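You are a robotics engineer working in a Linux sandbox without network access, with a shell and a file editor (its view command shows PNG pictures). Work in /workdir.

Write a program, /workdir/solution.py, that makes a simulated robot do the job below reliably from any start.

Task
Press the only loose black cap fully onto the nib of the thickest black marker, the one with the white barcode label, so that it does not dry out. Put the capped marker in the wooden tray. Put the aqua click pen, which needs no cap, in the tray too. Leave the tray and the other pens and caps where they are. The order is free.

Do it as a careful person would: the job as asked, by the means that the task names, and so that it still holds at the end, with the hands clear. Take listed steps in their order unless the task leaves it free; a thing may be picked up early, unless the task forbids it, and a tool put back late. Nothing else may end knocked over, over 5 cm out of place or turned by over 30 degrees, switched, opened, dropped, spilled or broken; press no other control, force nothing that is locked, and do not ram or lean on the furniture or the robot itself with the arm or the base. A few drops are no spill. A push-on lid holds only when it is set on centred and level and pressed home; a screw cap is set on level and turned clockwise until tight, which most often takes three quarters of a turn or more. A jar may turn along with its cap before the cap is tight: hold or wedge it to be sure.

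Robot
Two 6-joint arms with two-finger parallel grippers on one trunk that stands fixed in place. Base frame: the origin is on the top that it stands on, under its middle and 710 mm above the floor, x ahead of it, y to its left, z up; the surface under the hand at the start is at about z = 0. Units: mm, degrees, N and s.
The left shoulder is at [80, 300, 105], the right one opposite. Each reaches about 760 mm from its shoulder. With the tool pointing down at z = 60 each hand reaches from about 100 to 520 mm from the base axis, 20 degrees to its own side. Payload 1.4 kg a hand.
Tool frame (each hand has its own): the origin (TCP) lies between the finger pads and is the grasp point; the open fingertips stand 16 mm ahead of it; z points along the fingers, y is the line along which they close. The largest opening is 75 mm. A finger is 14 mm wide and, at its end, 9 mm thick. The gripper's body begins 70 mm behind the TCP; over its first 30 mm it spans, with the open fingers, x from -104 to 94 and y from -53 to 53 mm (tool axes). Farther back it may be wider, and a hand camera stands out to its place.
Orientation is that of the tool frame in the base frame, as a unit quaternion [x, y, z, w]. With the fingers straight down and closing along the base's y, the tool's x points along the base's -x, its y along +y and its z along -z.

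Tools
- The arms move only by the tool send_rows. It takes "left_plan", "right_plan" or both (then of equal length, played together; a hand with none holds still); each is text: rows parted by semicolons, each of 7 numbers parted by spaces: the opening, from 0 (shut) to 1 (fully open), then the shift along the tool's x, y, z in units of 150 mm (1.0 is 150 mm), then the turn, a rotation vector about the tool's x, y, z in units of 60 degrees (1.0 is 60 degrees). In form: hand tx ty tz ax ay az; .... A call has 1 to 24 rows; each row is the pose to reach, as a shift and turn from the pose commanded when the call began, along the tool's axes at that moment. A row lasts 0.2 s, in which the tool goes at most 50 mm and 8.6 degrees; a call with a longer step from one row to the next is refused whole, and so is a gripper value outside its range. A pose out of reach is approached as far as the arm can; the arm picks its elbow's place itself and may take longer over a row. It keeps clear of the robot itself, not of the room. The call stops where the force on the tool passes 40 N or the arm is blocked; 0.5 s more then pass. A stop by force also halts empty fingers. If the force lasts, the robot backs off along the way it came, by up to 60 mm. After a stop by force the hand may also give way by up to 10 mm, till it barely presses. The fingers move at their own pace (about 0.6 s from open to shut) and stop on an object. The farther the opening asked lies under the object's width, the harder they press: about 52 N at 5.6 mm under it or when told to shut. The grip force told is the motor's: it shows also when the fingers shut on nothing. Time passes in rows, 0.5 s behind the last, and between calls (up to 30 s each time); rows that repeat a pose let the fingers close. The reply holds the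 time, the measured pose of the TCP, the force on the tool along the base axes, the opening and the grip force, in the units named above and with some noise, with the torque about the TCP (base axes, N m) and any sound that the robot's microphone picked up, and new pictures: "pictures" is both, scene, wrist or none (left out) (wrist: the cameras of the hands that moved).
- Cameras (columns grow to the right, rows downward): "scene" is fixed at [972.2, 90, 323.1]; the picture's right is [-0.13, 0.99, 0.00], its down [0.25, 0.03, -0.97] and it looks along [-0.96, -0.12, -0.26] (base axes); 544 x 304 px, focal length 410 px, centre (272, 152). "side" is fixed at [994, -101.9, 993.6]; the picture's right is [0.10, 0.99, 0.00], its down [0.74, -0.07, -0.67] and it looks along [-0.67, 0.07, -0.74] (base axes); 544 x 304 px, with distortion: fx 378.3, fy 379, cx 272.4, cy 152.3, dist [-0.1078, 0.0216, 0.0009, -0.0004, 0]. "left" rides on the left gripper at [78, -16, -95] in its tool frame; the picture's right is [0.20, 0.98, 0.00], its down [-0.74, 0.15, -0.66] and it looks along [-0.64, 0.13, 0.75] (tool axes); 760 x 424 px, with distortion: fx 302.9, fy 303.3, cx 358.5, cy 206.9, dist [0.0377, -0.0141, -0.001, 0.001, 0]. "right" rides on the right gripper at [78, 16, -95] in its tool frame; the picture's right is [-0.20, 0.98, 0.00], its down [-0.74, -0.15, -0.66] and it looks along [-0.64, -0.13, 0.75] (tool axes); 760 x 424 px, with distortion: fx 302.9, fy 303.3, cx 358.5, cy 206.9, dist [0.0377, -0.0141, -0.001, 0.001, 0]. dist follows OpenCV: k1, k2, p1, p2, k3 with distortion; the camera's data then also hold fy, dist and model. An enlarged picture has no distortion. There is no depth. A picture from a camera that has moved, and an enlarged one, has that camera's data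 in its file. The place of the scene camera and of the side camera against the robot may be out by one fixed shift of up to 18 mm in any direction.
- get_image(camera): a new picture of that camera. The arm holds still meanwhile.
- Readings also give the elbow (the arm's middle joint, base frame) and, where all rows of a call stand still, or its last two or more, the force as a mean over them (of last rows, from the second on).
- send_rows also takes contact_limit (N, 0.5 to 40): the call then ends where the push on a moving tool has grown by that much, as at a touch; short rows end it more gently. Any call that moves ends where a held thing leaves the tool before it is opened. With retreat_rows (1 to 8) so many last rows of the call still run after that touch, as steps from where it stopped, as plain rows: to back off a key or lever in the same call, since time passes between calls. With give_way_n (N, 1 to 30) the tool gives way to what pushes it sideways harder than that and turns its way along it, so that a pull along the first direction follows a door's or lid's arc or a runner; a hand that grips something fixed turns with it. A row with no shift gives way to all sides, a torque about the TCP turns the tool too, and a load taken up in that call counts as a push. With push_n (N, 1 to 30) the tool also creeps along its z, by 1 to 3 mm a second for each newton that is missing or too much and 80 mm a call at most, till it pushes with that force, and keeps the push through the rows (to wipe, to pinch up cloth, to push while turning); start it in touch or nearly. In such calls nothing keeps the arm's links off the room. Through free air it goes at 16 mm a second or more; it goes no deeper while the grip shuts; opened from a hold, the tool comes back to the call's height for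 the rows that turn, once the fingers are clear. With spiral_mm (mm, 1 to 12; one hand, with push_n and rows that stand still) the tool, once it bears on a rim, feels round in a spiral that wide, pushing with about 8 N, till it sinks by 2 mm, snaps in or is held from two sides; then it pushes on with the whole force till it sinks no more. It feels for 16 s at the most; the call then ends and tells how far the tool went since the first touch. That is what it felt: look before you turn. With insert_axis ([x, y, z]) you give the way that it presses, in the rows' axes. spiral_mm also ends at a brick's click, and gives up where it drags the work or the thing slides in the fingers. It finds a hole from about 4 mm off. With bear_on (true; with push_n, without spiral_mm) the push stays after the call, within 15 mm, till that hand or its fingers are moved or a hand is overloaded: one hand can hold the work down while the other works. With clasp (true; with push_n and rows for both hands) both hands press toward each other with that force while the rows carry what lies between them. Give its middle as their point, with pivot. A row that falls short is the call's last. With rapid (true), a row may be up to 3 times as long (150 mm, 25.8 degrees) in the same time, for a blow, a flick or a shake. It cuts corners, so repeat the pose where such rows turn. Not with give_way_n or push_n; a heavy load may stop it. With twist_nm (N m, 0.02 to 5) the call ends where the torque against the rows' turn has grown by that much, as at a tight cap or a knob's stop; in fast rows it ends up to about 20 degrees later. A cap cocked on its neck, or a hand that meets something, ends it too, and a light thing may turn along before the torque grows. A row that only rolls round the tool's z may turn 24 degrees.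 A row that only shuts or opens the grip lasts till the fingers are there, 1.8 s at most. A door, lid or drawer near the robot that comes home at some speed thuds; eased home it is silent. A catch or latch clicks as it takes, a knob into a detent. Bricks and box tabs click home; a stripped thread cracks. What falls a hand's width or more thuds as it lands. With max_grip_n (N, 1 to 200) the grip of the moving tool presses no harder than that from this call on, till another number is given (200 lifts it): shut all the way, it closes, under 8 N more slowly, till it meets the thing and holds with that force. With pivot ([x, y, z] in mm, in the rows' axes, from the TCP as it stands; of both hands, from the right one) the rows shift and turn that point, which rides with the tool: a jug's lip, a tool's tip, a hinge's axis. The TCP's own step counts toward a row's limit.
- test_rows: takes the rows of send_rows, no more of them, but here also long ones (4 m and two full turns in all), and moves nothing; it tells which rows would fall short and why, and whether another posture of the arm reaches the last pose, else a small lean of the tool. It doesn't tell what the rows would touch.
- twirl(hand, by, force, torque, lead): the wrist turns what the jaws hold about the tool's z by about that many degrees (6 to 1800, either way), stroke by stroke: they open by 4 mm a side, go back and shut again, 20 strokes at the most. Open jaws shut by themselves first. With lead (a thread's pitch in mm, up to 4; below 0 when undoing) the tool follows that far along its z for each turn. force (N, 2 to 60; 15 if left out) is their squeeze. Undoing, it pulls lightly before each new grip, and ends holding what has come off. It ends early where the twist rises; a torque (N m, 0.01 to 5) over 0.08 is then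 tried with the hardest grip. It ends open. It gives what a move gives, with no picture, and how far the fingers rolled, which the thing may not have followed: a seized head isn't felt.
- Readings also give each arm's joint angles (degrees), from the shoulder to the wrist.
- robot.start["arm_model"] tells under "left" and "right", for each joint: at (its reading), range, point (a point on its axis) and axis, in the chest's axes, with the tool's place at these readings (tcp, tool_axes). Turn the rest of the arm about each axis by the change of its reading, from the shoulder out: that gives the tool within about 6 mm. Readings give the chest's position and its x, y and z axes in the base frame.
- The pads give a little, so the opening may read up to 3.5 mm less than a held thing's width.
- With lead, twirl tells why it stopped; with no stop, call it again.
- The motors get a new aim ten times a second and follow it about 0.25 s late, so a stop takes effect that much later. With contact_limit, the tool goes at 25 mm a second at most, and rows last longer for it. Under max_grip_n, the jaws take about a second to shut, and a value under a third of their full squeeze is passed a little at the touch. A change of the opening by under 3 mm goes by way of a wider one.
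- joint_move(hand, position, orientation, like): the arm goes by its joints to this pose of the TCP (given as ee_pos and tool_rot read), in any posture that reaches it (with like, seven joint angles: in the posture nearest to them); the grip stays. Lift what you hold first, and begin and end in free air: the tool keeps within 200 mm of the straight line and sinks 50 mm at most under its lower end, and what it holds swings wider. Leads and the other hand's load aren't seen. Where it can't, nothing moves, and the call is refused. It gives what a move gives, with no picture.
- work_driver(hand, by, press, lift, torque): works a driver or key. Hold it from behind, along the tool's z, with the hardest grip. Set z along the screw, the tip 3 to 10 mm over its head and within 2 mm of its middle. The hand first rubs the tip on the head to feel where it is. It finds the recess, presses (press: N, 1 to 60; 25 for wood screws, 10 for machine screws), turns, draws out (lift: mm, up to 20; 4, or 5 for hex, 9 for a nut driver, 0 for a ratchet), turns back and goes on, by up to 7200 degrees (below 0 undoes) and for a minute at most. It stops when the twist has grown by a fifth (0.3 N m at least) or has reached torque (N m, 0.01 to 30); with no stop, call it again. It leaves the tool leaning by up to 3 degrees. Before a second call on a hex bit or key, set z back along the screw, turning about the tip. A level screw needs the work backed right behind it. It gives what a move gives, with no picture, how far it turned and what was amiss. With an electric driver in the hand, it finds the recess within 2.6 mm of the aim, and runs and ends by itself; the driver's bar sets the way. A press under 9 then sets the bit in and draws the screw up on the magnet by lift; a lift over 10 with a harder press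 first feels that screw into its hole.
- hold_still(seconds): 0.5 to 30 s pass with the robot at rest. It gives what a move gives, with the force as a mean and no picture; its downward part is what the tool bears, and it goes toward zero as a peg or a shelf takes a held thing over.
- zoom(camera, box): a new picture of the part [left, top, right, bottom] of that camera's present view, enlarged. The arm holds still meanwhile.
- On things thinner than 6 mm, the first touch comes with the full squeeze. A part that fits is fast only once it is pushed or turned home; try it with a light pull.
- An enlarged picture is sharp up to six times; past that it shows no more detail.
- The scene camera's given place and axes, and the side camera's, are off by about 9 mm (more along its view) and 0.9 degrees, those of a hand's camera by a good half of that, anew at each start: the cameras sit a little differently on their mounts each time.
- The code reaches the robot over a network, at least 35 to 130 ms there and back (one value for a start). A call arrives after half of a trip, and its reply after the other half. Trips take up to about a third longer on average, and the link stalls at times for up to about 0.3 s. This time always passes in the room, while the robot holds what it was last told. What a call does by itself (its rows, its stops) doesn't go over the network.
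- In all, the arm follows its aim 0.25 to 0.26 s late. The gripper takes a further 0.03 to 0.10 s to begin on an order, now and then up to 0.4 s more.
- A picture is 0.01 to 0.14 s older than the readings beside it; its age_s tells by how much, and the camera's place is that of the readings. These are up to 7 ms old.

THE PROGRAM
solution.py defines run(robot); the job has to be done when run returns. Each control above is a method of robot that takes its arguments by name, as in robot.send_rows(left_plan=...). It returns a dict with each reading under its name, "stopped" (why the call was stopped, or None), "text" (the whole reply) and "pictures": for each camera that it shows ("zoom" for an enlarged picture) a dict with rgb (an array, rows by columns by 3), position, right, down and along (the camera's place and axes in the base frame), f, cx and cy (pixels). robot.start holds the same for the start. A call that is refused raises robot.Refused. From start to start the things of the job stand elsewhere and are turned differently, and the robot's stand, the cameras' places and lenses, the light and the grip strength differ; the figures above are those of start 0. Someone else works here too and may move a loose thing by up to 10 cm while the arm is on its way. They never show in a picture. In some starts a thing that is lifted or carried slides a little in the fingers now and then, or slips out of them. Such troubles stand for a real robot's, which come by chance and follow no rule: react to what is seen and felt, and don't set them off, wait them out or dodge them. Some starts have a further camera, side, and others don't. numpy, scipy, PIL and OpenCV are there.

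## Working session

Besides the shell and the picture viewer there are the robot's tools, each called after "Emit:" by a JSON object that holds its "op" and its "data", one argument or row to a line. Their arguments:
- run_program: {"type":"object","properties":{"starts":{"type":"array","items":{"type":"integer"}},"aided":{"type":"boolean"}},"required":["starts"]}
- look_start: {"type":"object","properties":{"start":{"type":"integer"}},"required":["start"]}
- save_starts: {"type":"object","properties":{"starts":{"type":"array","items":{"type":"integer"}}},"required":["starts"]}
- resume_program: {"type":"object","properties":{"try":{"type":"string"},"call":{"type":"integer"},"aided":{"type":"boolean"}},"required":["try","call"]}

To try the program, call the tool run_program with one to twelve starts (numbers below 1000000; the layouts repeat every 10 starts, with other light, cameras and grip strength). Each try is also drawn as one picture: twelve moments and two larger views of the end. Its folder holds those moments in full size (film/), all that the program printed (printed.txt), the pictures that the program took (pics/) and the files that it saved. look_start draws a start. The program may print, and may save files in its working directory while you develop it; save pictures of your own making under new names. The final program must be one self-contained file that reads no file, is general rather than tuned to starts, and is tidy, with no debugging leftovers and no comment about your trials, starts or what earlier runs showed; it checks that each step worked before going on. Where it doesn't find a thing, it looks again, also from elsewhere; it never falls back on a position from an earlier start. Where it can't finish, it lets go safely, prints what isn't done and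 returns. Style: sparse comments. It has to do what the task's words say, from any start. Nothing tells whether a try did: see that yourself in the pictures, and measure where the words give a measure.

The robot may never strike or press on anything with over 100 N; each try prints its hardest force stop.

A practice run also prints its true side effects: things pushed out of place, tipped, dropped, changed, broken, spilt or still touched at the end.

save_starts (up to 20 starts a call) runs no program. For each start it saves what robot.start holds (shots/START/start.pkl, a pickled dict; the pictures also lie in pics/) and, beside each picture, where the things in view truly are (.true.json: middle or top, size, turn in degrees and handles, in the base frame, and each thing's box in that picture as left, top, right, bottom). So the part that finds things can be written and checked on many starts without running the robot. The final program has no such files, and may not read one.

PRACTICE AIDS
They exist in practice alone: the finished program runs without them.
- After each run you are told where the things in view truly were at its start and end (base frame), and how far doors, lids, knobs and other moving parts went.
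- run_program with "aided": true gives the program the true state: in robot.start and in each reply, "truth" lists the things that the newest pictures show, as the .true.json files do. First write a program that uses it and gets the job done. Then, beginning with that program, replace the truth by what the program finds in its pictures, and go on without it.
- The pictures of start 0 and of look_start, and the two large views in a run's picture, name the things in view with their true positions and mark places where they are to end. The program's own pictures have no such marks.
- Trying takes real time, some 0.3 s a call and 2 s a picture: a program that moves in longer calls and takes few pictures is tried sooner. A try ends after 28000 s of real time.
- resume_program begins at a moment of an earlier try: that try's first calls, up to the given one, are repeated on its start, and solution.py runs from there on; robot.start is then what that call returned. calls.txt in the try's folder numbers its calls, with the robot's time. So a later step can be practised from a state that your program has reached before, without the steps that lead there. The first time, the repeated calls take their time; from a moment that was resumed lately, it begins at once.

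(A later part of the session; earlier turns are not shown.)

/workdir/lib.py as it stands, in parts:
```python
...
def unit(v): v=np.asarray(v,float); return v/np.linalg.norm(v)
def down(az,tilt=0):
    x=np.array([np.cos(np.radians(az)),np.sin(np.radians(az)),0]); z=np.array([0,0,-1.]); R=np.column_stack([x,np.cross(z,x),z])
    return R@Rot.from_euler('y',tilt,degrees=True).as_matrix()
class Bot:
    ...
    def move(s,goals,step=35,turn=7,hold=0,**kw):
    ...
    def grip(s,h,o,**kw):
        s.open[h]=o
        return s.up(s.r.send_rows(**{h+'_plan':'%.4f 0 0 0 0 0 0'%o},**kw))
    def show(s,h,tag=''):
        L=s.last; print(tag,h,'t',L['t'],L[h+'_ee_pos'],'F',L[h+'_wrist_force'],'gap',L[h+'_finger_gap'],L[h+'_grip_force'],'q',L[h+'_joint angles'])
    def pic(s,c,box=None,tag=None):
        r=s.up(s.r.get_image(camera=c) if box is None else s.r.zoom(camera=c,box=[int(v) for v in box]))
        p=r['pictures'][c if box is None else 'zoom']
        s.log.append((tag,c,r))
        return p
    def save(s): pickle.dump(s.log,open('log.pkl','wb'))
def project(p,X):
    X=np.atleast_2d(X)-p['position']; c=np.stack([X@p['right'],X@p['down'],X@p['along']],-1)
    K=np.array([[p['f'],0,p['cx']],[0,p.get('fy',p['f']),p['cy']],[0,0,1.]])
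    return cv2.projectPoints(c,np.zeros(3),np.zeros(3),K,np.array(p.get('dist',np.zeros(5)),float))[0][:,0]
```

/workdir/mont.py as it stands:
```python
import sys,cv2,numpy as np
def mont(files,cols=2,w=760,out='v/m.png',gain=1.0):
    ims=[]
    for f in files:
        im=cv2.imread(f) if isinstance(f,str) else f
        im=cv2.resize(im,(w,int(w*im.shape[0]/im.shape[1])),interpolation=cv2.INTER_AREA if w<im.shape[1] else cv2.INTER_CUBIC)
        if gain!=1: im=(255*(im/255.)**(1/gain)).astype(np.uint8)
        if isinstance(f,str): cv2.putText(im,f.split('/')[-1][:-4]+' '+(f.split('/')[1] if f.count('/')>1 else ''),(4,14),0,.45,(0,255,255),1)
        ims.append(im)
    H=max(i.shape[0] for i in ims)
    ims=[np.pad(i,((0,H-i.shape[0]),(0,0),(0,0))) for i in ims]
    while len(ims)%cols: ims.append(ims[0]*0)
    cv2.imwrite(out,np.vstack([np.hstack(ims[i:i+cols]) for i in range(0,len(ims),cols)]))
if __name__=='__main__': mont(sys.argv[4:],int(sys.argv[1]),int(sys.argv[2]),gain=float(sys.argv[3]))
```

View /workdir/v/m.png

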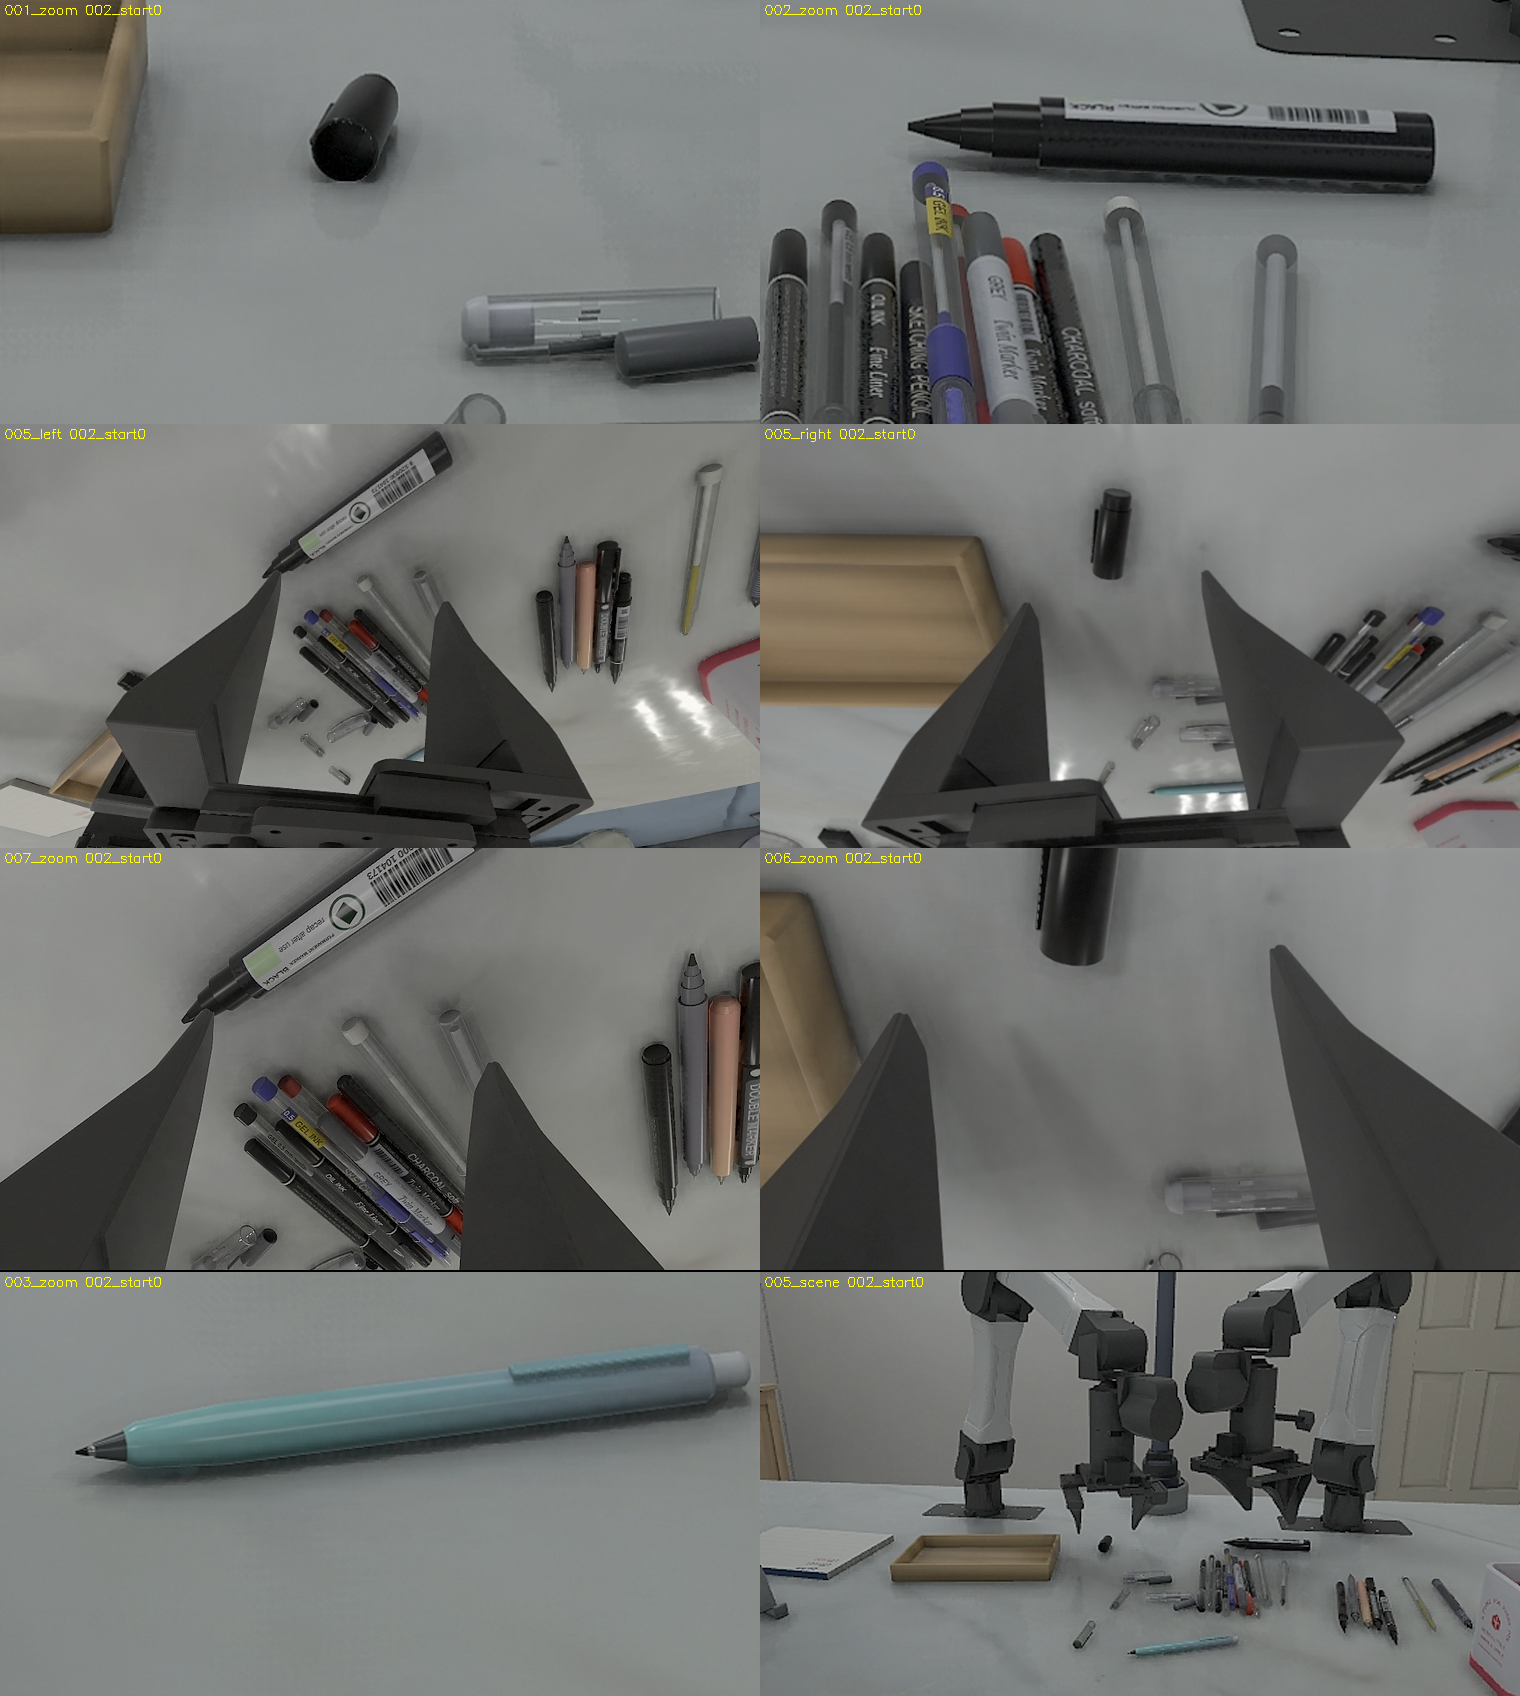

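```bash
cd /workdir; cat > kin.py <<'EOF'
import numpy as np, pickle
from scipy.spatial.transform import Rotation as Rot
from scipy.optimize import least_squares
from lib import unit, down
class Arm:
    def __init__(s,m,chest=(0,0,105)):
        k=[i for i in range(7) if np.linalg.norm(m['axis'][i])>0.5]; s.k=k
        s.at=np.array(m['at'])[k]; s.rng=np.array(m['range'])[k]; s.pt=np.array(m['point'])[k]+chest; s.ax=np.array([unit(m['axis'][i]) for i in k])
        s.tcp=np.array(m['tcp'])+chest; s.R=Rot.from_matrix(np.array(m['tool_axes']).T).as_matrix()
    def fk(s,q):
        R=np.eye(3); t=np.zeros(3); pts=[];axs=[]
        Rs=Rot.from_rotvec(s.ax*np.radians(q-s.at)[:,None]).as_matrix()
        for p,a,Ri in zip(s.pt,s.ax,Rs):
            pts.append(R@p+t); axs.append(R@a)
            t=t+R@(p-Ri@p); R=R@Ri
        return R@s.tcp+t,R@s.R,np.array(pts),np.array(axs)
    def ik(s,p,R,q=None):
        if q is None:
            q=s.at.copy(); w=p-R[:,2]*165-R[:,0]*44-s.pt[0]; q[0]=np.degrees(np.arctan2(w[1],w[0]))*s.ax[0,2]
        q=q.copy()
        for i in range(60):
            p1,R1,pts,axs=s.fk(q)
            e=np.r_[p-p1,200*Rot.from_matrix(R@R1.T).as_rotvec()]
            if np.linalg.norm(e)<0.3: break
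            J=np.vstack([np.cross(axs,p1-pts).T,200*axs.T])
            dq=np.degrees(np.linalg.solve(J.T@J+100*np.eye(6),J.T@e))
            q=np.clip(q+dq*min(1,25/np.abs(dq).max()),s.rng[:,0],s.rng[:,1])
        return q,np.linalg.norm(e),np.min(np.minimum(q-s.rng[:,0],s.rng[:,1]-q))
def arms(st): return {h:Arm(st['arm_model'][h],np.array(st['chest position'])) for h in('left','right')}
def frame(d,up,dt):
    "tool rotation that takes tool direction dt (in xz plane) to d, with the body towards up"
    d=unit(d); u=unit(up-d*(d@up)); dt=unit(dt)
    ut=np.array([0,0,-1.]); ut=unit(ut-dt*(dt@ut))
    return np.column_stack([d,u,np.cross(d,u)])@np.column_stack([dt,ut,np.cross(dt,ut)]).T
if __name__=='__main__':
    A=arms(pickle.load(open('shots/0/start.pkl','rb')))
    print(A['left'].fk(np.array([29.8,-1.6,107.5,74.3,89.7,-.5]))[0],A['right'].fk(np.array([49.5,16.5,91.2,72.4,89.7,14.3]))[0])
    up=np.array([0,0,1.]); c=lambda a:np.cos(np.radians(a)); s=lambda a:np.sin(np.radians(a))
    for name,h,ps,d in [('cap','right',[(201,-61),(151,-61),(201,-111),(201,-11)],[1,0,0]),('marker','left',[(180,165),(130,165),(180,215),(180,115)],[0,-1,0])]:
        for sg in(1,-1):
            for th in(0,15,30):
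                out=[]
                for p in ps:
                    q,e,m=A[h].ik(np.array([*p,12.]),frame(d,up,[sg*c(th),0,s(th)]))
                    out.append('%5.1f/%4.0f'%(e,m))
                print(name,sg,th,out,q.round())
EOF
python3 kin.py
```

```text
[250.51 190.2  119.26] [248.25 -61.68 100.53]
cap 1 0 ['  0.0/   6', '  0.1/  17', '  0.0/   1', '  0.0/   9'] [  71.   13.  117.   50.   90. -109.]
cap 1 15 ['  0.0/  14', '  0.1/  27', '  0.0/  11', '  0.2/  17'] [  79.   12.  123.   43.  105. -101.]
cap 1 30 ['  0.3/  23', '  0.0/  36', '  0.0/  21', '  0.2/  23'] [ 86.  14. 127.  37. 120. -95.]
cap -1 0 ['  0.1/  38', '  0.0/  39', '  0.0/  39', '  0.0/  35'] [ 57.  20. 107.  53.  90.  57.]
cap -1 15 ['  0.0/  46', '  0.1/  43', '  0.0/  40', '  0.0/  43'] [ 64.  14. 114.  45. 103.  63.]
cap -1 30 ['  0.2/  43', '  0.0/  41', '  0.0/  33', '  0.1/  49'] [ 72.  10. 121.  39. 118.  69.]
marker 1 0 [' 31.9/   0', ' 81.2/   0', '  0.0/   9', ' 74.2/   0'] [ 49. -14. 143.  51.  90. 118.]
marker 1 15 ['  0.1/   5', ' 27.7/   0', '  0.2/  18', ' 43.7/   0'] [ 39. -23. 153.  40.  78. 118.]
marker 1 30 ['  0.0/  13', '  0.1/   6', '  0.1/  16', ' 12.3/   0'] [ 28. -26. 163.  28.  64. 118.]
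marker -1 0 ['  0.0/  38', '  0.0/  33', '  0.1/  30', '  0.0/  39'] [ 62.   3. 128.  49.  90. -28.]
marker -1 15 ['  0.2/  29', '  0.0/  24', '  0.0/  25', '  0.0/  36'] [ 57. -10. 139.  38.  82. -32.]
marker -1 30 ['  0.1/  21', '  0.0/  16', '  0.2/  20', '  0.0/  26'] [ 49. -21. 149.  28.  71. -37.]
```

```bash
cd /workdir; cat > s1.py <<'EOF'
from kin import *
import itertools
A=arms(pickle.load(open('shots/0/start.pkl','rb')))
c=lambda a:np.cos(np.radians(a)); s=lambda a:np.sin(np.radians(a))
thc,thm=20,15
res=[]
# d: from cap towards marker
for P in [(380,0,130),(450,0,130),(420,-60,130)]:
  P=np.array(P,float)
  for el,az in [(0,a) for a in range(90,271,30)]+[(-30,a) for a in range(90,271,30)]+[(-60,a) for a in range(90,271,45)]+[(-89,180)]:
    d=np.array([c(el)*c(az),c(el)*s(az),s(el)]); u=unit(np.array([0,0,1.])-d*d[2])
    mc={};mm={}
    for r in range(-180,180,15):
        up=Rot.from_rotvec(d*r,degrees=True).apply(u)
        q,e,m=A['right'].ik(P-20*d,frame(d,up,[c(thc),0,s(thc)]))
        if e<1 and m>8 and up[2]>-0.35: mc[r]=round(m)
        q,e,m=A['left'].ik(P+40*d,frame(-d,up,[-c(thm),0,s(thm)]))
        if e<1 and m>8 and up[2]>-0.35: mm[r]=round(m)
    f=lambda m:' '.join('%d:%d'%kv for kv in m.items())
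    if P[0]==380 or el==0: print(P,el,az,'| cap',f(mc),'| mk',f(mm))
EOF
python3 s1.py
```

```text
[380.   0. 130.] 0 90 | cap -75:17 | mk -90:12 -75:35 -60:46 -45:60 -30:49 -15:31 0:12
[380.   0. 130.] 0 120 | cap -90:10 -75:29 -60:30 -45:30 -30:31 -15:28 | mk -75:15 -60:30 -45:41 -30:34 -15:27 0:19 15:11
[380.   0. 130.] 0 150 | cap -90:20 -75:30 -60:37 -45:45 -30:26 | mk -15:13 0:20 15:25 30:31 45:36 60:28 75:14
[380.   0. 130.] 0 180 | cap -75:12 -60:10 | mk 0:13 15:31 30:48 45:61 60:48 75:37 90:13
[380.   0. 130.] 0 210 | cap  | mk 15:27 30:41 45:39 60:37 75:26 90:8
[380.   0. 130.] 0 240 | cap  | mk 60:12 75:19 90:11
[380.   0. 130.] 0 270 | cap 60:21 75:12 | mk 
[380.   0. 130.] -30 90 | cap -105:14 -90:27 -75:36 -60:21 | mk -75:25 -60:31 -45:38 -30:48 -15:61 0:46 15:21
[380.   0. 130.] -30 120 | cap -105:16 -90:31 -75:39 -60:50 -45:43 -30:34 -15:16 | mk -75:13 -60:28 -45:46 -30:52 -15:55 0:60 15:54 30:38 45:26
[380.   0. 130.] -30 150 | cap -105:19 -90:32 -75:45 -60:58 -45:57 -30:39 -15:19 | mk -45:26 -30:40 -15:57 0:59 15:55 30:53 45:42 60:25 75:9
[380.   0. 130.] -30 180 | cap -90:8 -75:23 -60:38 -45:36 -30:27 -15:14 | mk -15:27 0:50 15:60 30:48 45:39 60:32 75:26
[380.   0. 130.] -30 210 | cap  | mk 0:11 15:40 30:50 45:43 60:29 75:21
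[380.   0. 130.] -30 240 | cap  | mk 45:19 60:31 75:29
[380.   0. 130.] -30 270 | cap 15:15 30:29 45:40 60:40 75:25 90:10 | mk 
[380.   0. 130.] -60 90 | cap -120:26 -105:32 -90:43 -75:37 -60:27 | mk -60:13 -45:22 -30:27 -15:36 0:25 15:13
[380.   0. 130.] -60 135 | cap -120:30 -105:42 -90:43 -75:47 -60:55 -45:63 -30:44 -15:18 | mk -60:10 -45:26 -30:32 -15:28 0:27 15:29 30:34 45:22
[380.   0. 130.] -60 180 | cap -105:8 -90:19 -75:34 -60:51 -45:68 -30:62 -15:52 0:37 15:16 | mk -15:15 0:28 15:34 30:26 45:22 60:13
[380.   0. 130.] -60 225 | cap -45:26 -30:42 -15:50 0:52 15:51 30:45 45:32 | mk 30:12 45:23 60:16
[380.   0. 130.] -60 270 | cap -15:11 0:34 15:51 30:62 45:68 60:55 75:37 90:21 105:8 | mk 
[380.   0. 130.] -89 180 | cap -105:20 -90:30 -75:46 -60:47 -45:44 -30:46 -15:51 0:35 15:23 | mk 
[450.   0. 130.] 0 90 | cap -90:13 -75:19 -60:11 | mk -90:16 -75:41 -60:52 -45:59 -30:47 -15:25
[450.   0. 130.] 0 120 | cap -90:17 -75:31 -60:33 -45:34 -30:35 -15:17 | mk -90:15 -75:21 -60:34 -45:46 -30:33 -15:22 0:9
[450.   0. 130.] 0 150 | cap -90:24 -75:27 -60:35 -45:37 | mk 0:12 15:16 30:20 45:24 60:28 75:13
[450.   0. 130.] 0 180 | cap  | mk 15:25 30:43 45:59 60:46 75:37 90:20
[450.   0. 130.] 0 210 | cap  | mk 15:22 30:47 45:45 60:41 75:35 90:14
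[450.   0. 130.] 0 240 | cap  | mk 30:14 45:15 60:18 75:23 90:15
[450.   0. 130.] 0 270 | cap 60:28 75:16 90:9 | mk 90:16
[420. -60. 130.] 0 90 | cap -75:21 -60:15 -45:11 -30:8 0:8 | mk -90:20 -75:45 -60:54 -45:65 -30:44 -15:22
[420. -60. 130.] 0 120 | cap -90:12 -75:33 -60:38 -45:40 -30:42 -15:22 | mk -75:16 -60:30 -45:34 -30:25 -15:16
[420. -60. 130.] 0 150 | cap -90:17 -75:21 -60:31 -45:36 -30:16 | mk 15:16 30:25 45:34 60:30 75:16
[420. -60. 130.] 0 180 | cap  | mk 15:22 30:44 45:65 60:54 75:45 90:20
[420. -60. 130.] 0 210 | cap  | mk 15:16 30:39 45:38 60:35 75:32 90:15
[420. -60. 130.] 0 240 | cap  | mk 60:12 75:19 90:19
[420. -60. 130.] 0 270 | cap 45:24 60:28 75:16 90:9 | mk 90:8
```

```bash
cd /workdir; cat > s2.py <<'EOF'
from lib import *
import json
def ld(f):
    p={k:(np.array(v) if isinstance(v,list) else v) for k,v in json.load(open(f+'.json')).items()}; p['rgb']=cv2.imread(f+'.png')[...,::-1]; return p
if __name__=='__main__':
  p=ld('runs/002_start0/pics/005_right'); print(project(p,[[201,-61,7],[182,-61,7],[220,-61,7]]))
  p=ld('runs/002_start0/pics/005_left'); print(project(p,[[180,108,8],[180,230,8]]))
  ims=[]
  for s in range(12):
   for h in ('left','right'):
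    st=pickle.load(open(f'shots/{s}/start.pkl','rb')); p=st['pictures'][h]
    P=np.array(st[h+'_ee_pos']);R=Rot.from_quat(st[h+'_tool_rot']).as_matrix()
    if s<3: print(h,R.T@(p['position']-P),R.T@p['along'],p['f'],p['cx'],p['cy'])
    uv=project(p,P+np.array([[0,-37.5,16],[0,37.5,16],[0,-37.5,0],[0,37.5,0]])@R.T)
    im=cv2.resize((255*(p['rgb'][120:230,230:490,::-1]/255.)**.6).astype(np.uint8),None,fx=1.5,fy=1.5)
    for u,v in uv: cv2.circle(im,(int((u-230)*1.5),int((v-120)*1.5)),2,(0,0,255),-1)
    ims.append(im)
  cv2.imwrite('v/m.png',np.vstack([np.hstack(ims[i:i+4]) for i in range(0,24,4)]))
EOF
python3 s2.py
```

```text
[[339.45 120.17]
 [343.99  79.36]
 [335.63 154.35]]
[[255.2  157.63]
 [436.98  15.11]]
left [ 76.27 -16.47 -95.35] [-0.64  0.13  0.75] 302.9 358.5 206.9
right [ 79.4   16.06 -94.91] [-0.64 -0.13  0.75] 302.9 358.5 206.9
left [ 78.54 -15.56 -94.79] [-0.64  0.13  0.75] 302.9 358.5 206.9
right [ 77.23  15.6  -94.77] [-0.64 -0.14  0.75] 302.9 358.5 206.9
left [ 77.98 -17.11 -95.39] [-0.64  0.13  0.75] 302.9 358.5 206.9
right [ 78.26  17.36 -94.94] [-0.64 -0.13  0.75] 302.9 358.5 206.9
```

View /workdir/v/m.png

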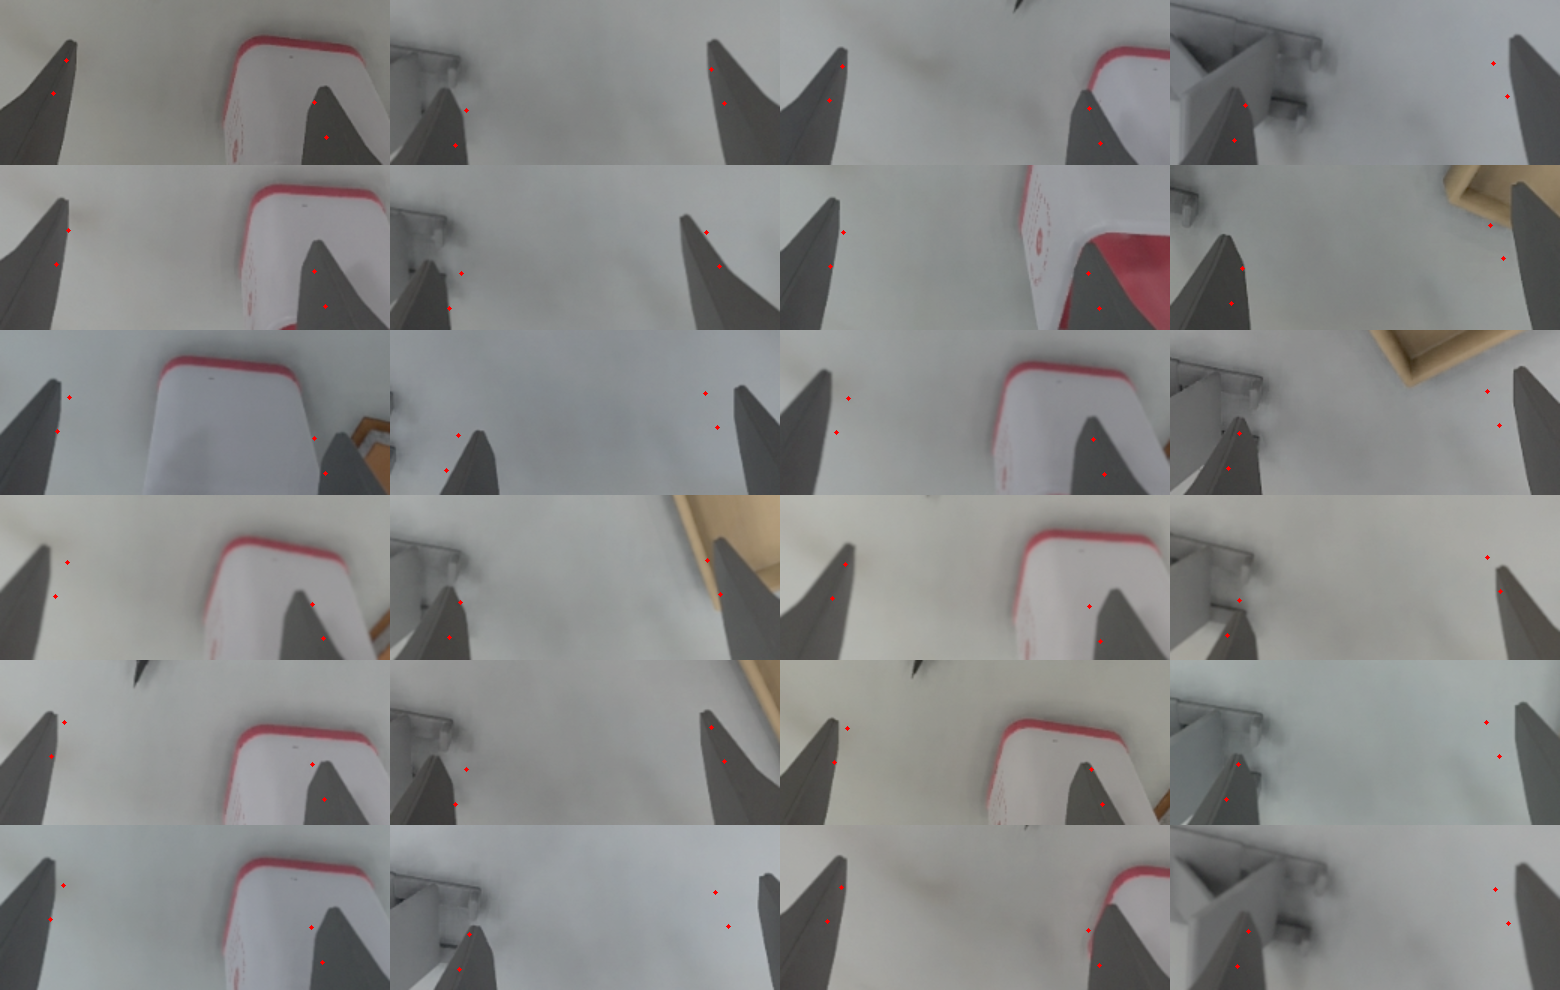

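```bash
cd /workdir; cat > s3.py <<'EOF'
from kin import *
A=arms(pickle.load(open('shots/0/start.pkl','rb')))
cam=np.array([78,16,-95.]); al=unit([-.64,-.13,.75]); dn=unit([-.74,-.15,-.66])
ray=unit(al-0.25*dn)
a=A['right']
for T in [(200,-60),(250,-200),(400,-200),(460,60)]:
  T=np.array([*T,0.])
  for H in (260,320,380):
    best=[]
    for ob in (0,15,30):
      for oaz in (range(0,360,30) if ob else [0]):
        v=np.array([np.sin(np.radians(ob))*np.cos(np.radians(oaz)),np.sin(np.radians(ob))*np.sin(np.radians(oaz)),-np.cos(np.radians(ob))])
        for az in range(0,360,20):
            R0=down(az); R=Rot.align_vectors([v],[R0@ray])[0].as_matrix()@R0
            p=T+v*H/v[2]-R@cam
            q,e,m=a.ik(p,R)
            if e<1 and m>6: best.append((ob,-round(m),oaz,az,p.round().tolist(),q.round().tolist()))
      if best: break
    print(T,H,sorted(best)[:2])
EOF
python3 s3.py
```

```text
[200. -60.   0.] 260 [(0, -22, 0, 120, [209.0, -86.0, 139.0], [29.0, -12.0, 121.0, 66.0, 63.0, 91.0]), (0, -14, 0, 140, [217.0, -82.0, 139.0], [30.0, 1.0, 109.0, 74.0, 63.0, 69.0])]
[200. -60.   0.] 320 [(0, -9, 0, 120, [209.0, -86.0, 199.0], [29.0, -12.0, 107.0, 79.0, 63.0, 91.0]), (0, -7, 0, 20, [173.0, -64.0, 199.0], [90.0, -14.0, 109.0, 81.0, 117.0, -111.0])]
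[200. -60.   0.] 380 []
[ 250. -200.    0.] 260 [(0, -15, 0, 80, [240.0, -226.0, 139.0], [-13.0, -29.0, 131.0, 73.0, 63.0, 87.0]), (0, -11, 0, 100, [249.0, -228.0, 139.0], [-12.0, -14.0, 122.0, 77.0, 63.0, 67.0])]
[ 250. -200.    0.] 320 [(15, -6, 330, 80, [194.0, -199.0, 205.0], [5.0, -47.0, 122.0, 82.0, 74.0, 101.0])]
[ 250. -200.    0.] 380 []
[ 400. -200.    0.] 260 [(0, -23, 0, 80, [390.0, -226.0, 139.0], [-7.0, 4.0, 106.0, 63.0, 64.0, 95.0]), (0, -16, 0, 320, [383.0, -178.0, 139.0], [40.0, 11.0, 98.0, 72.0, 117.0, -100.0])]
[ 400. -200.    0.] 320 [(0, -12, 0, 80, [390.0, -226.0, 199.0], [-7.0, 4.0, 92.0, 76.0, 64.0, 95.0])]
[ 400. -200.    0.] 380 [(15, -14, 30, 60, [322.0, -256.0, 257.0], [-21.0, -24.0, 110.0, 73.0, 54.0, 104.0]), (15, -10, 0, 80, [321.0, -226.0, 261.0], [-10.0, -16.0, 99.0, 78.0, 61.0, 88.0])]
[460.  60.   0.] 260 [(0, -7, 0, 100, [459.0, 32.0, 139.0], [28.0, 41.0, 55.0, 70.0, 67.0, 111.0])]
[460.  60.   0.] 320 [(15, -13, 30, 120, [423.0, 7.0, 202.0], [26.0, 33.0, 54.0, 75.0, 62.0, 83.0]), (15, -13, 60, 100, [433.0, -14.0, 197.0], [22.0, 21.0, 80.0, 55.0, 56.0, 105.0])]
[460.  60.   0.] 380 [(15, -14, 60, 100, [425.0, -28.0, 257.0], [20.0, 21.0, 66.0, 70.0, 56.0, 104.0]), (15, -11, 30, 100, [400.0, -3.0, 260.0], [27.0, 16.0, 70.0, 67.0, 65.0, 107.0])]
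```

```bash
cd /workdir; cat > solution.py <<'EOF'
import os,sys
sys.path.insert(0,'/workdir')
from lib import *
from kin import *
c=lambda a:np.cos(np.radians(a)); s=lambda a:np.sin(np.radians(a))
def run(robot):
    b=Bot(robot); T={t['name']:t for t in robot.start['truth']}
    M=np.array(T['thick black marker']['centre']); C=M+[21,-230,-1]; up=np.array([0,0,1.])
    b.move({'left':([330,260,160],down(180)),'right':([330,-260,160],down(180))})
    Rm=frame([0,-1,0],up,[-c(10),0,s(10)]); Rc=frame([1,0,0],up,[c(15),0,s(15)])
    b.move({'left':(M+[0,0,130],Rm),'right':(C+[0,0,130],Rc)})
    for h in('left','right'): b.show(h); b.pic(h,tag='high')
    b.move({'left':(M+[0,0,45],Rm),'right':(C+[0,0,45],Rc)})
    b.move({'left':(M+[0,0,45],Rm),'right':(C+[0,0,45],Rc)})
    for h in('left','right'): b.show(h); b.pic(h,tag='low'); b.pic(h,[190,20,530,210],tag='lowz')
    b.open={'left':.5,'right':.5}
    for h,P,R in(('left',M,Rm),('right',C,Rc)):
        b.move({h:(P+[0,0,22],R)},hold=2); b.show(h)
        r=b.move({h:(P+[0,0,-8],R)},step=3,contact_limit=4); b.show(h,'touch')
        b.pic(h,tag='touch')
        r=b.grip(h,0); b.show(h,'grip')
        b.move({h:(P+[0,0,80],R)}); b.show(h,'lift')
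        b.pic(h,tag='held')
    d=np.array([c(-20)*c(150),c(-20)*s(150),s(-20)]); u=unit(up-d*d[2]); P=np.array([400,0,130.])
    ru=lambda r:Rot.from_rotvec(d*r,degrees=True).apply(u)
    g={'right':(P-40*d,frame(d,ru(-50),[c(15),0,s(15)])),'left':(P+55*d,frame(-d,ru(40),[-c(10),0,s(10)]))}
    b.move({'left':(M+[60,0,130],None),'right':(C+[60,-30,130],None)})
    b.move({'right':(g['right'][0]+[0,-60,0],g['right'][1]),'left':(g['left'][0]+[0,60,0],g['left'][1])})
    b.move(g); r=b.move(g); print(r['text'])
    for h in('left','right'): b.pic(h,tag='mate'); print(g[h][0])
    print([(t['name'],t['centre'],t['yaw'],t['tilt']) for t in b.last['truth'] if 'thick' in t['name']])
    b.pic('right',[190,0,570,212],tag='matez')
    uu,vv=project(robot.start['pictures']['scene'],P)[0]
    b.pic('scene',[uu-68,vv-38,uu+68,vv+38],tag='scenez'); b.pic('scene',tag='scene'); b.pic('side',tag='side')
    b.save()
EOF
```

```text
(no output)
```

Emit:
{"op": "run_program", "data": {
  "starts": [2],
  "aided": true
}}

```text
start 2: the program ran to its end; ended at 25 s after 33 calls; force stops 0; side effects: big marker is still touched; big marker/cap is still touched; picture: runs/003_start2/film.png
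truly, at the start (base frame, mm): thick black marker middle [180.0, 169.0, 8.0], turned -180.0 degrees; wooden pen tray middle [260.0, -250.0, 12.0], turned -73.0 degrees; aqua click pen middle [460.0, 64.0, 5.0], turned -160.0 degrees; black brush pen middle [373.0, 284.0, 5.0], turned -98.0 degrees; black double marker middle [367.0, 272.0, 5.0], turned -99.0 degrees; pen holder middle [477.0, 376.0, 51.0], turned -83.0 degrees; peach gel pen middle [346.0, 265.0, 5.0], turned -99.0 degrees; black sign pen middle [357.0, 239.0, 5.0], turned -99.0 degrees; grey twin-tip pen middle [337.0, 256.0, 4.0], turned -100.0 degrees; olive gel pen middle [333.0, 329.0, 4.0], turned -94.0 degrees; long double marker cap middle [302.0, 283.0, 6.0], turned 81.0 degrees; grey rollerball pen middle [334.0, 365.0, 5.0], turned -92.0 degrees; phone stand middle [452.0, -423.0, 37.0], turned -114.0 degrees; white gel pen cap middle [340.0, 156.0, 4.0], turned -90.0 degrees; frosted gel pen middle [300.0, 181.0, 4.0], turned -97.0 degrees; charcoal pencil guard middle [369.0, 143.0, 4.0], turned -88.0 degrees
truly, at the end (base frame, mm): thick black marker middle [248.0, 159.0, 127.0], turned -176.0 degrees; wooden pen tray middle [260.0, -250.0, 12.0], turned -73.0 degrees; aqua click pen middle [460.0, 64.0, 5.0], turned -160.0 degrees; thick marker cap middle [254.0, -81.0, 125.0], turned -90.0 degrees; short grey twin marker cap middle [260.0, 124.0, 11.0], turned 92.0 degrees; short red twin marker cap middle [258.0, 130.0, 4.0], turned 92.0 degrees; blue gel pen middle [290.0, 114.0, 9.0], turned -89.0 degrees; white gel pen middle [286.0, 156.0, 4.0], turned -90.0 degrees; red gel pen middle [293.0, 120.0, 4.0], turned -88.0 degrees; short fine liner cap middle [256.0, 101.0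, 4.0], turned 90.0 degrees; grey twin marker middle [324.0, 126.0, 11.0], turned -88.0 degrees; black charcoal pencil middle [308.0, 141.0, 4.0], turned -88.0 degrees; frosted gel pen middle [300.0, 181.0, 4.0], turned -97.0 degrees; short black twin marker cap middle [258.0, 82.0, 4.0], turned 90.0 degrees; black gel pen middle [298.0, 92.0, 4.0], turned -90.0 degrees; red twin marker middle [323.0, 132.0, 5.0], turned -88.0 degrees
.8, -61.1, 51.3] F [0.1, -1.2, 0.7] gap 75.0 0.1 q [77.1, -2.9, 0.0, 128.7, 50.8, 104.7, -103.8]
 left t 11.6 [179.2, 168.7, 28.8] F [0.7, -1.4, 0.3] gap 37.9 0.0 q [50.7, -17.6, 0.0, 140.6, 49.2, 83.6, -39.1]
STOP stopped in row 7 (left hand): the force on the tool changed by as much as was asked; the commanded pose now lies on the row's line, as far along as the tool got
touch left t 13.5 [179.7, 168.0, 16.5] F [0.7, -1.1, -0.6] gap 37.9 0.0 q [50.7, -16.2, 0.0, 142.7, 45.8, 83.6, -39.0]
grip left t 14.6 [179.7, 168.1, 16.5] F [0.0, 0.0, 1.8] gap 15.0 50.6 q [50.7, -16.2, 0.0, 142.6, 45.8, 83.6, -39.0]
lift left t 15.8 [179.9, 168.8, 87.9] F [0.0, -0.1, -1.9] gap 15.0 51.0 q [50.5, -20.8, 0.0, 128.9, 64.0, 83.6, -39.1]
 right t 17.0 [201.4, -61.2, 29.9] F [-0.2, 0.0, 1.6] gap 38.0 0.1 q [76.9, -0.6, 0.0, 131.8, 45.5, 104.7, -103.7]
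STOP stopped in row 6 (right hand): the force on the tool changed by as much as was asked; the commanded pose now lies on the row's line, as far along as the tool got
touch right t 18.8 [201.3, -61.3, 19.1] F [-0.1, -2.0, -1.0] gap 38.0 0.1 q [77.2, 0.8, 0.0, 133.3, 42.7, 105.1, -103.4]
grip right t 19.9 [201.7, -61.2, 19.4] F [-0.5, -0.1, 1.5] gap 15.5 50.9 q [76.9, 0.6, 0.0, 133.4, 42.5, 104.8, -103.6]
lift right t 20.9 [200.9, -60.6, 84.6] F [-0.1, 0.5, -2.9] gap 15.5 51.0 q [77.0, -5.0, 0.0, 122.6, 59.1, 104.7, -103.4]
t: 24.5
left_ee_pos: [253.1, 155.7, 134.9]
left_tool_rot: [0.663, 0.738, -0.102, 0.073]
left_wrist_force: [-1.9, 1.4, -1.6]
left_torque: [0.04, -0.04, -0.05]
left_finger_gap: 15.0
left_grip_force: 51.5
left_joint angles: [35.7, -6.8, 0.0, 107.7, 72.1, 77.5, -47.4]
left_elbow: [51.4, 305.8, 368.1]
right_ee_pos: [253.4, -86.7, 134.9]
right_tool_rot: [0.991, 0.002, 0.135, 0.0]
right_wrist_force: [0.3, 0.3, 1.2]
right_torque: [0.02, 0.03, 0.0]
right_finger_gap: 15.5
right_grip_force: 51.1
right_joint angles: [63.5, -9.4, 0.0, 115.1, 67.3, 103.8, -117.7]
right_elbow: [50.0, -320.2, 366.9]
right hand out of reach, approached as far as the arm can: row 1 (row 1: joint 6 at its end (1 is at the shoulder); short by 8.0 mm and 6.0 degrees)
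left joints allow a turn about the tool's z of: [70.0, -180.0]
right joints allow a turn about the tool's z of: [250.0, 0.0]
chest position: [0.1, 0.0, 105.0]
chest axes: [[1.0, 0.0, 0.0], [0.0, 1.0, 0.0], [0.0, 0.0, 1.0]]
[355.24  25.84 111.19]
[432.55 -18.79 143.68]
[('thick black marker', [248.0, 159.0, 127.0], -176.0, 87), ('thick marker cap', [254.0, -81.0, 125.0], -90.0, 92)]
```

```bash
cd /workdir; P=runs/003_start2/pics; ls $P | grep png | tr '\n' ' '; cat > lm.py <<'EOF'
import sys,pickle,cv2
from mont import mont
# usage: lm.py cols w gain run tag:cam ...
def get(run,tag,cam):
    out=[]
    for t,c,r in pickle.load(open(run+'/log.pkl','rb')):
        if t==tag and (cam in('*',c)):
            p=r['pictures'].get('zoom') or r['pictures'][c]; im=p['rgb'][...,::-1].copy(); cv2.putText(im,f'{run[5:]} {t} {c}',(4,14),0,.45,(0,255,255),1); out.append(im)
    return out
if __name__=='__main__':
    import glob
    runs=sorted(sum([glob.glob('runs/'+r+'*') for r in sys.argv[4].split(',')],[]))
    mont([im for run in runs for a in sys.argv[5:] for im in get(run,*(a+':*').split(':')[:2])],int(sys.argv[1]),int(sys.argv[2]),gain=float(sys.argv[3]))
EOF
python3 lm.py 2 700 1.4 003 high low held
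```

```text
000_left.png 000_right.png 000_scene.png 000_side.png 005_left.png 006_right.png 009_left.png 010_zoom.png 011_right.png 012_zoom.png 016_left.png 019_left.png 023_right.png 026_right.png 032_left.png 033_right.png 034_zoom.png 035_zoom.png 036_scene.png 037_side.png 
```

View /workdir/v/m.png

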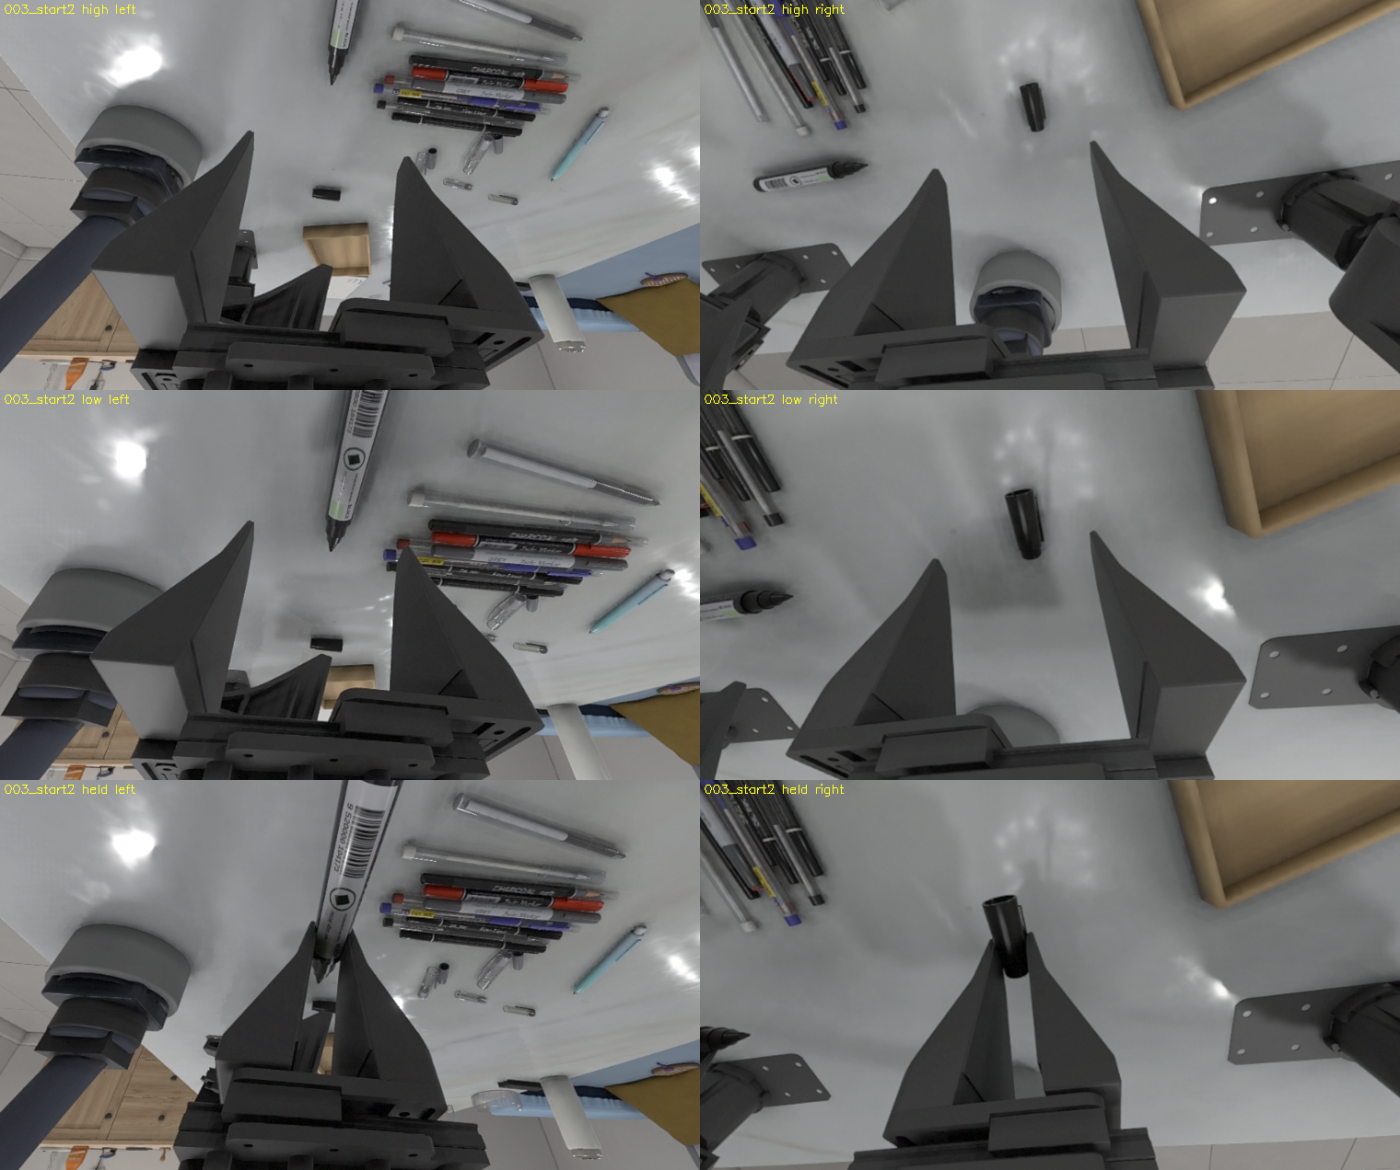

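```bash
cd /workdir; cat >> kin.py <<'EOF'
def travel(b,A,goals,**kw):
    Q={}
    for h,(p,R) in goals.items():
        q0=np.array(b.last[h+'_joint angles'])[A[h].k]; q1,e,m=A[h].ik(np.asarray(p,float),R)
        if e>2: print('IK fail',h,e,q1)
        Q[h]=(q0,q1)
    n=1
    while True:
        path={h:[A[h].fk(q0+(q1-q0)*i/n)[:2] for i in range(n+1)] for h,(q0,q1) in Q.items()}
        w=max(max(np.linalg.norm(P[i+1][0]-P[i][0])/38,np.degrees(Rot.from_matrix(P[i][1].T@P[i+1][1]).magnitude())/7) for P in path.values() for i in range(n))
        if w<=1: break
        n=max(n+1,int(n*w))
    for i in range(1,n+1,20):
        plans={}
        for h,P in path.items():
            p0,R0=P[i-1]
            plans[h+'_plan']='; '.join(' '.join('%.5f'%v for v in [b.open[h],*(R0.T@(p-p0)/150),*(Rot.from_matrix(R0.T@R).as_rotvec(degrees=True)/60)]) for p,R in P[i:i+20])
        r=b.up(b.r.send_rows(**plans,**kw))
        if r['stopped']: print('STOP',r['stopped'])
    return r
EOF
grep -n "" runs/003_start2/calls.txt | sed -n 18,28p
cat > solution.py <<'EOF'
import os,sys
sys.path.insert(0,'/workdir')
from lib import *
from kin import *
c=lambda a:np.cos(np.radians(a)); s=lambda a:np.sin(np.radians(a))
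def run(robot):
    b=Bot(robot); up=np.array([0,0,1.]); st=pickle.load(open('/workdir/shots/2/start.pkl','rb')); A=arms(st); b.open={'left':0,'right':0}
    d=np.array([c(-20)*c(150),c(-20)*s(150),s(-20)]); u=unit(up-d*d[2]); P=np.array([400,0,130.])
    ru=lambda r:Rot.from_rotvec(d*r,degrees=True).apply(u)
    Rc=frame(d,ru(-50),[c(15),0,s(15)]); Rm=frame(-d,ru(40),[-c(10),0,s(10)])
    g={'right':(P-24*d-Rc@[0,0,10],Rc),'left':(P+64*d-Rm@[0,0,9],Rm)}
    b.move({'left':([240,170,140],None),'right':([230,-61,140],None)})
    travel(b,A,{'right':(g['right'][0]+[0,-70,0],g['right'][1]),'left':(g['left'][0]+[0,60,0],g['left'][1])})
    b.move(g); r=b.move(g); print(r['text'])
    for h in('left','right'): b.pic(h,tag='mate'); print(g[h][0])
    print([(t['name'],t['centre'],t['yaw'],t['tilt']) for t in b.last['truth'] if 'thick' in t['name']])
    b.pic('right',[190,0,570,212],tag='matez')
    b.pic('left',[280,140,440,230],tag='matez')
    uu,vv=project(st['pictures']['scene'],P)[0]
    b.pic('scene',[uu-68,vv-38,uu+68,vv+38],tag='scenez'); b.pic('scene',tag='scene'); b.pic('side',tag='side')
    b.save()
EOF
```

```text
18:18 17.0 s send_rows
19:19 18.8 s send_rows
20:20 18.9 s get_image
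21:21 19.9 s send_rows
22:22 20.9 s send_rows
23:23 20.9 s get_image
24:24 22.1 s send_rows
25:25 22.9 s send_rows
26:26 23.7 s send_rows
27:27 24.5 s send_rows
28:28 24.6 s get_image
```

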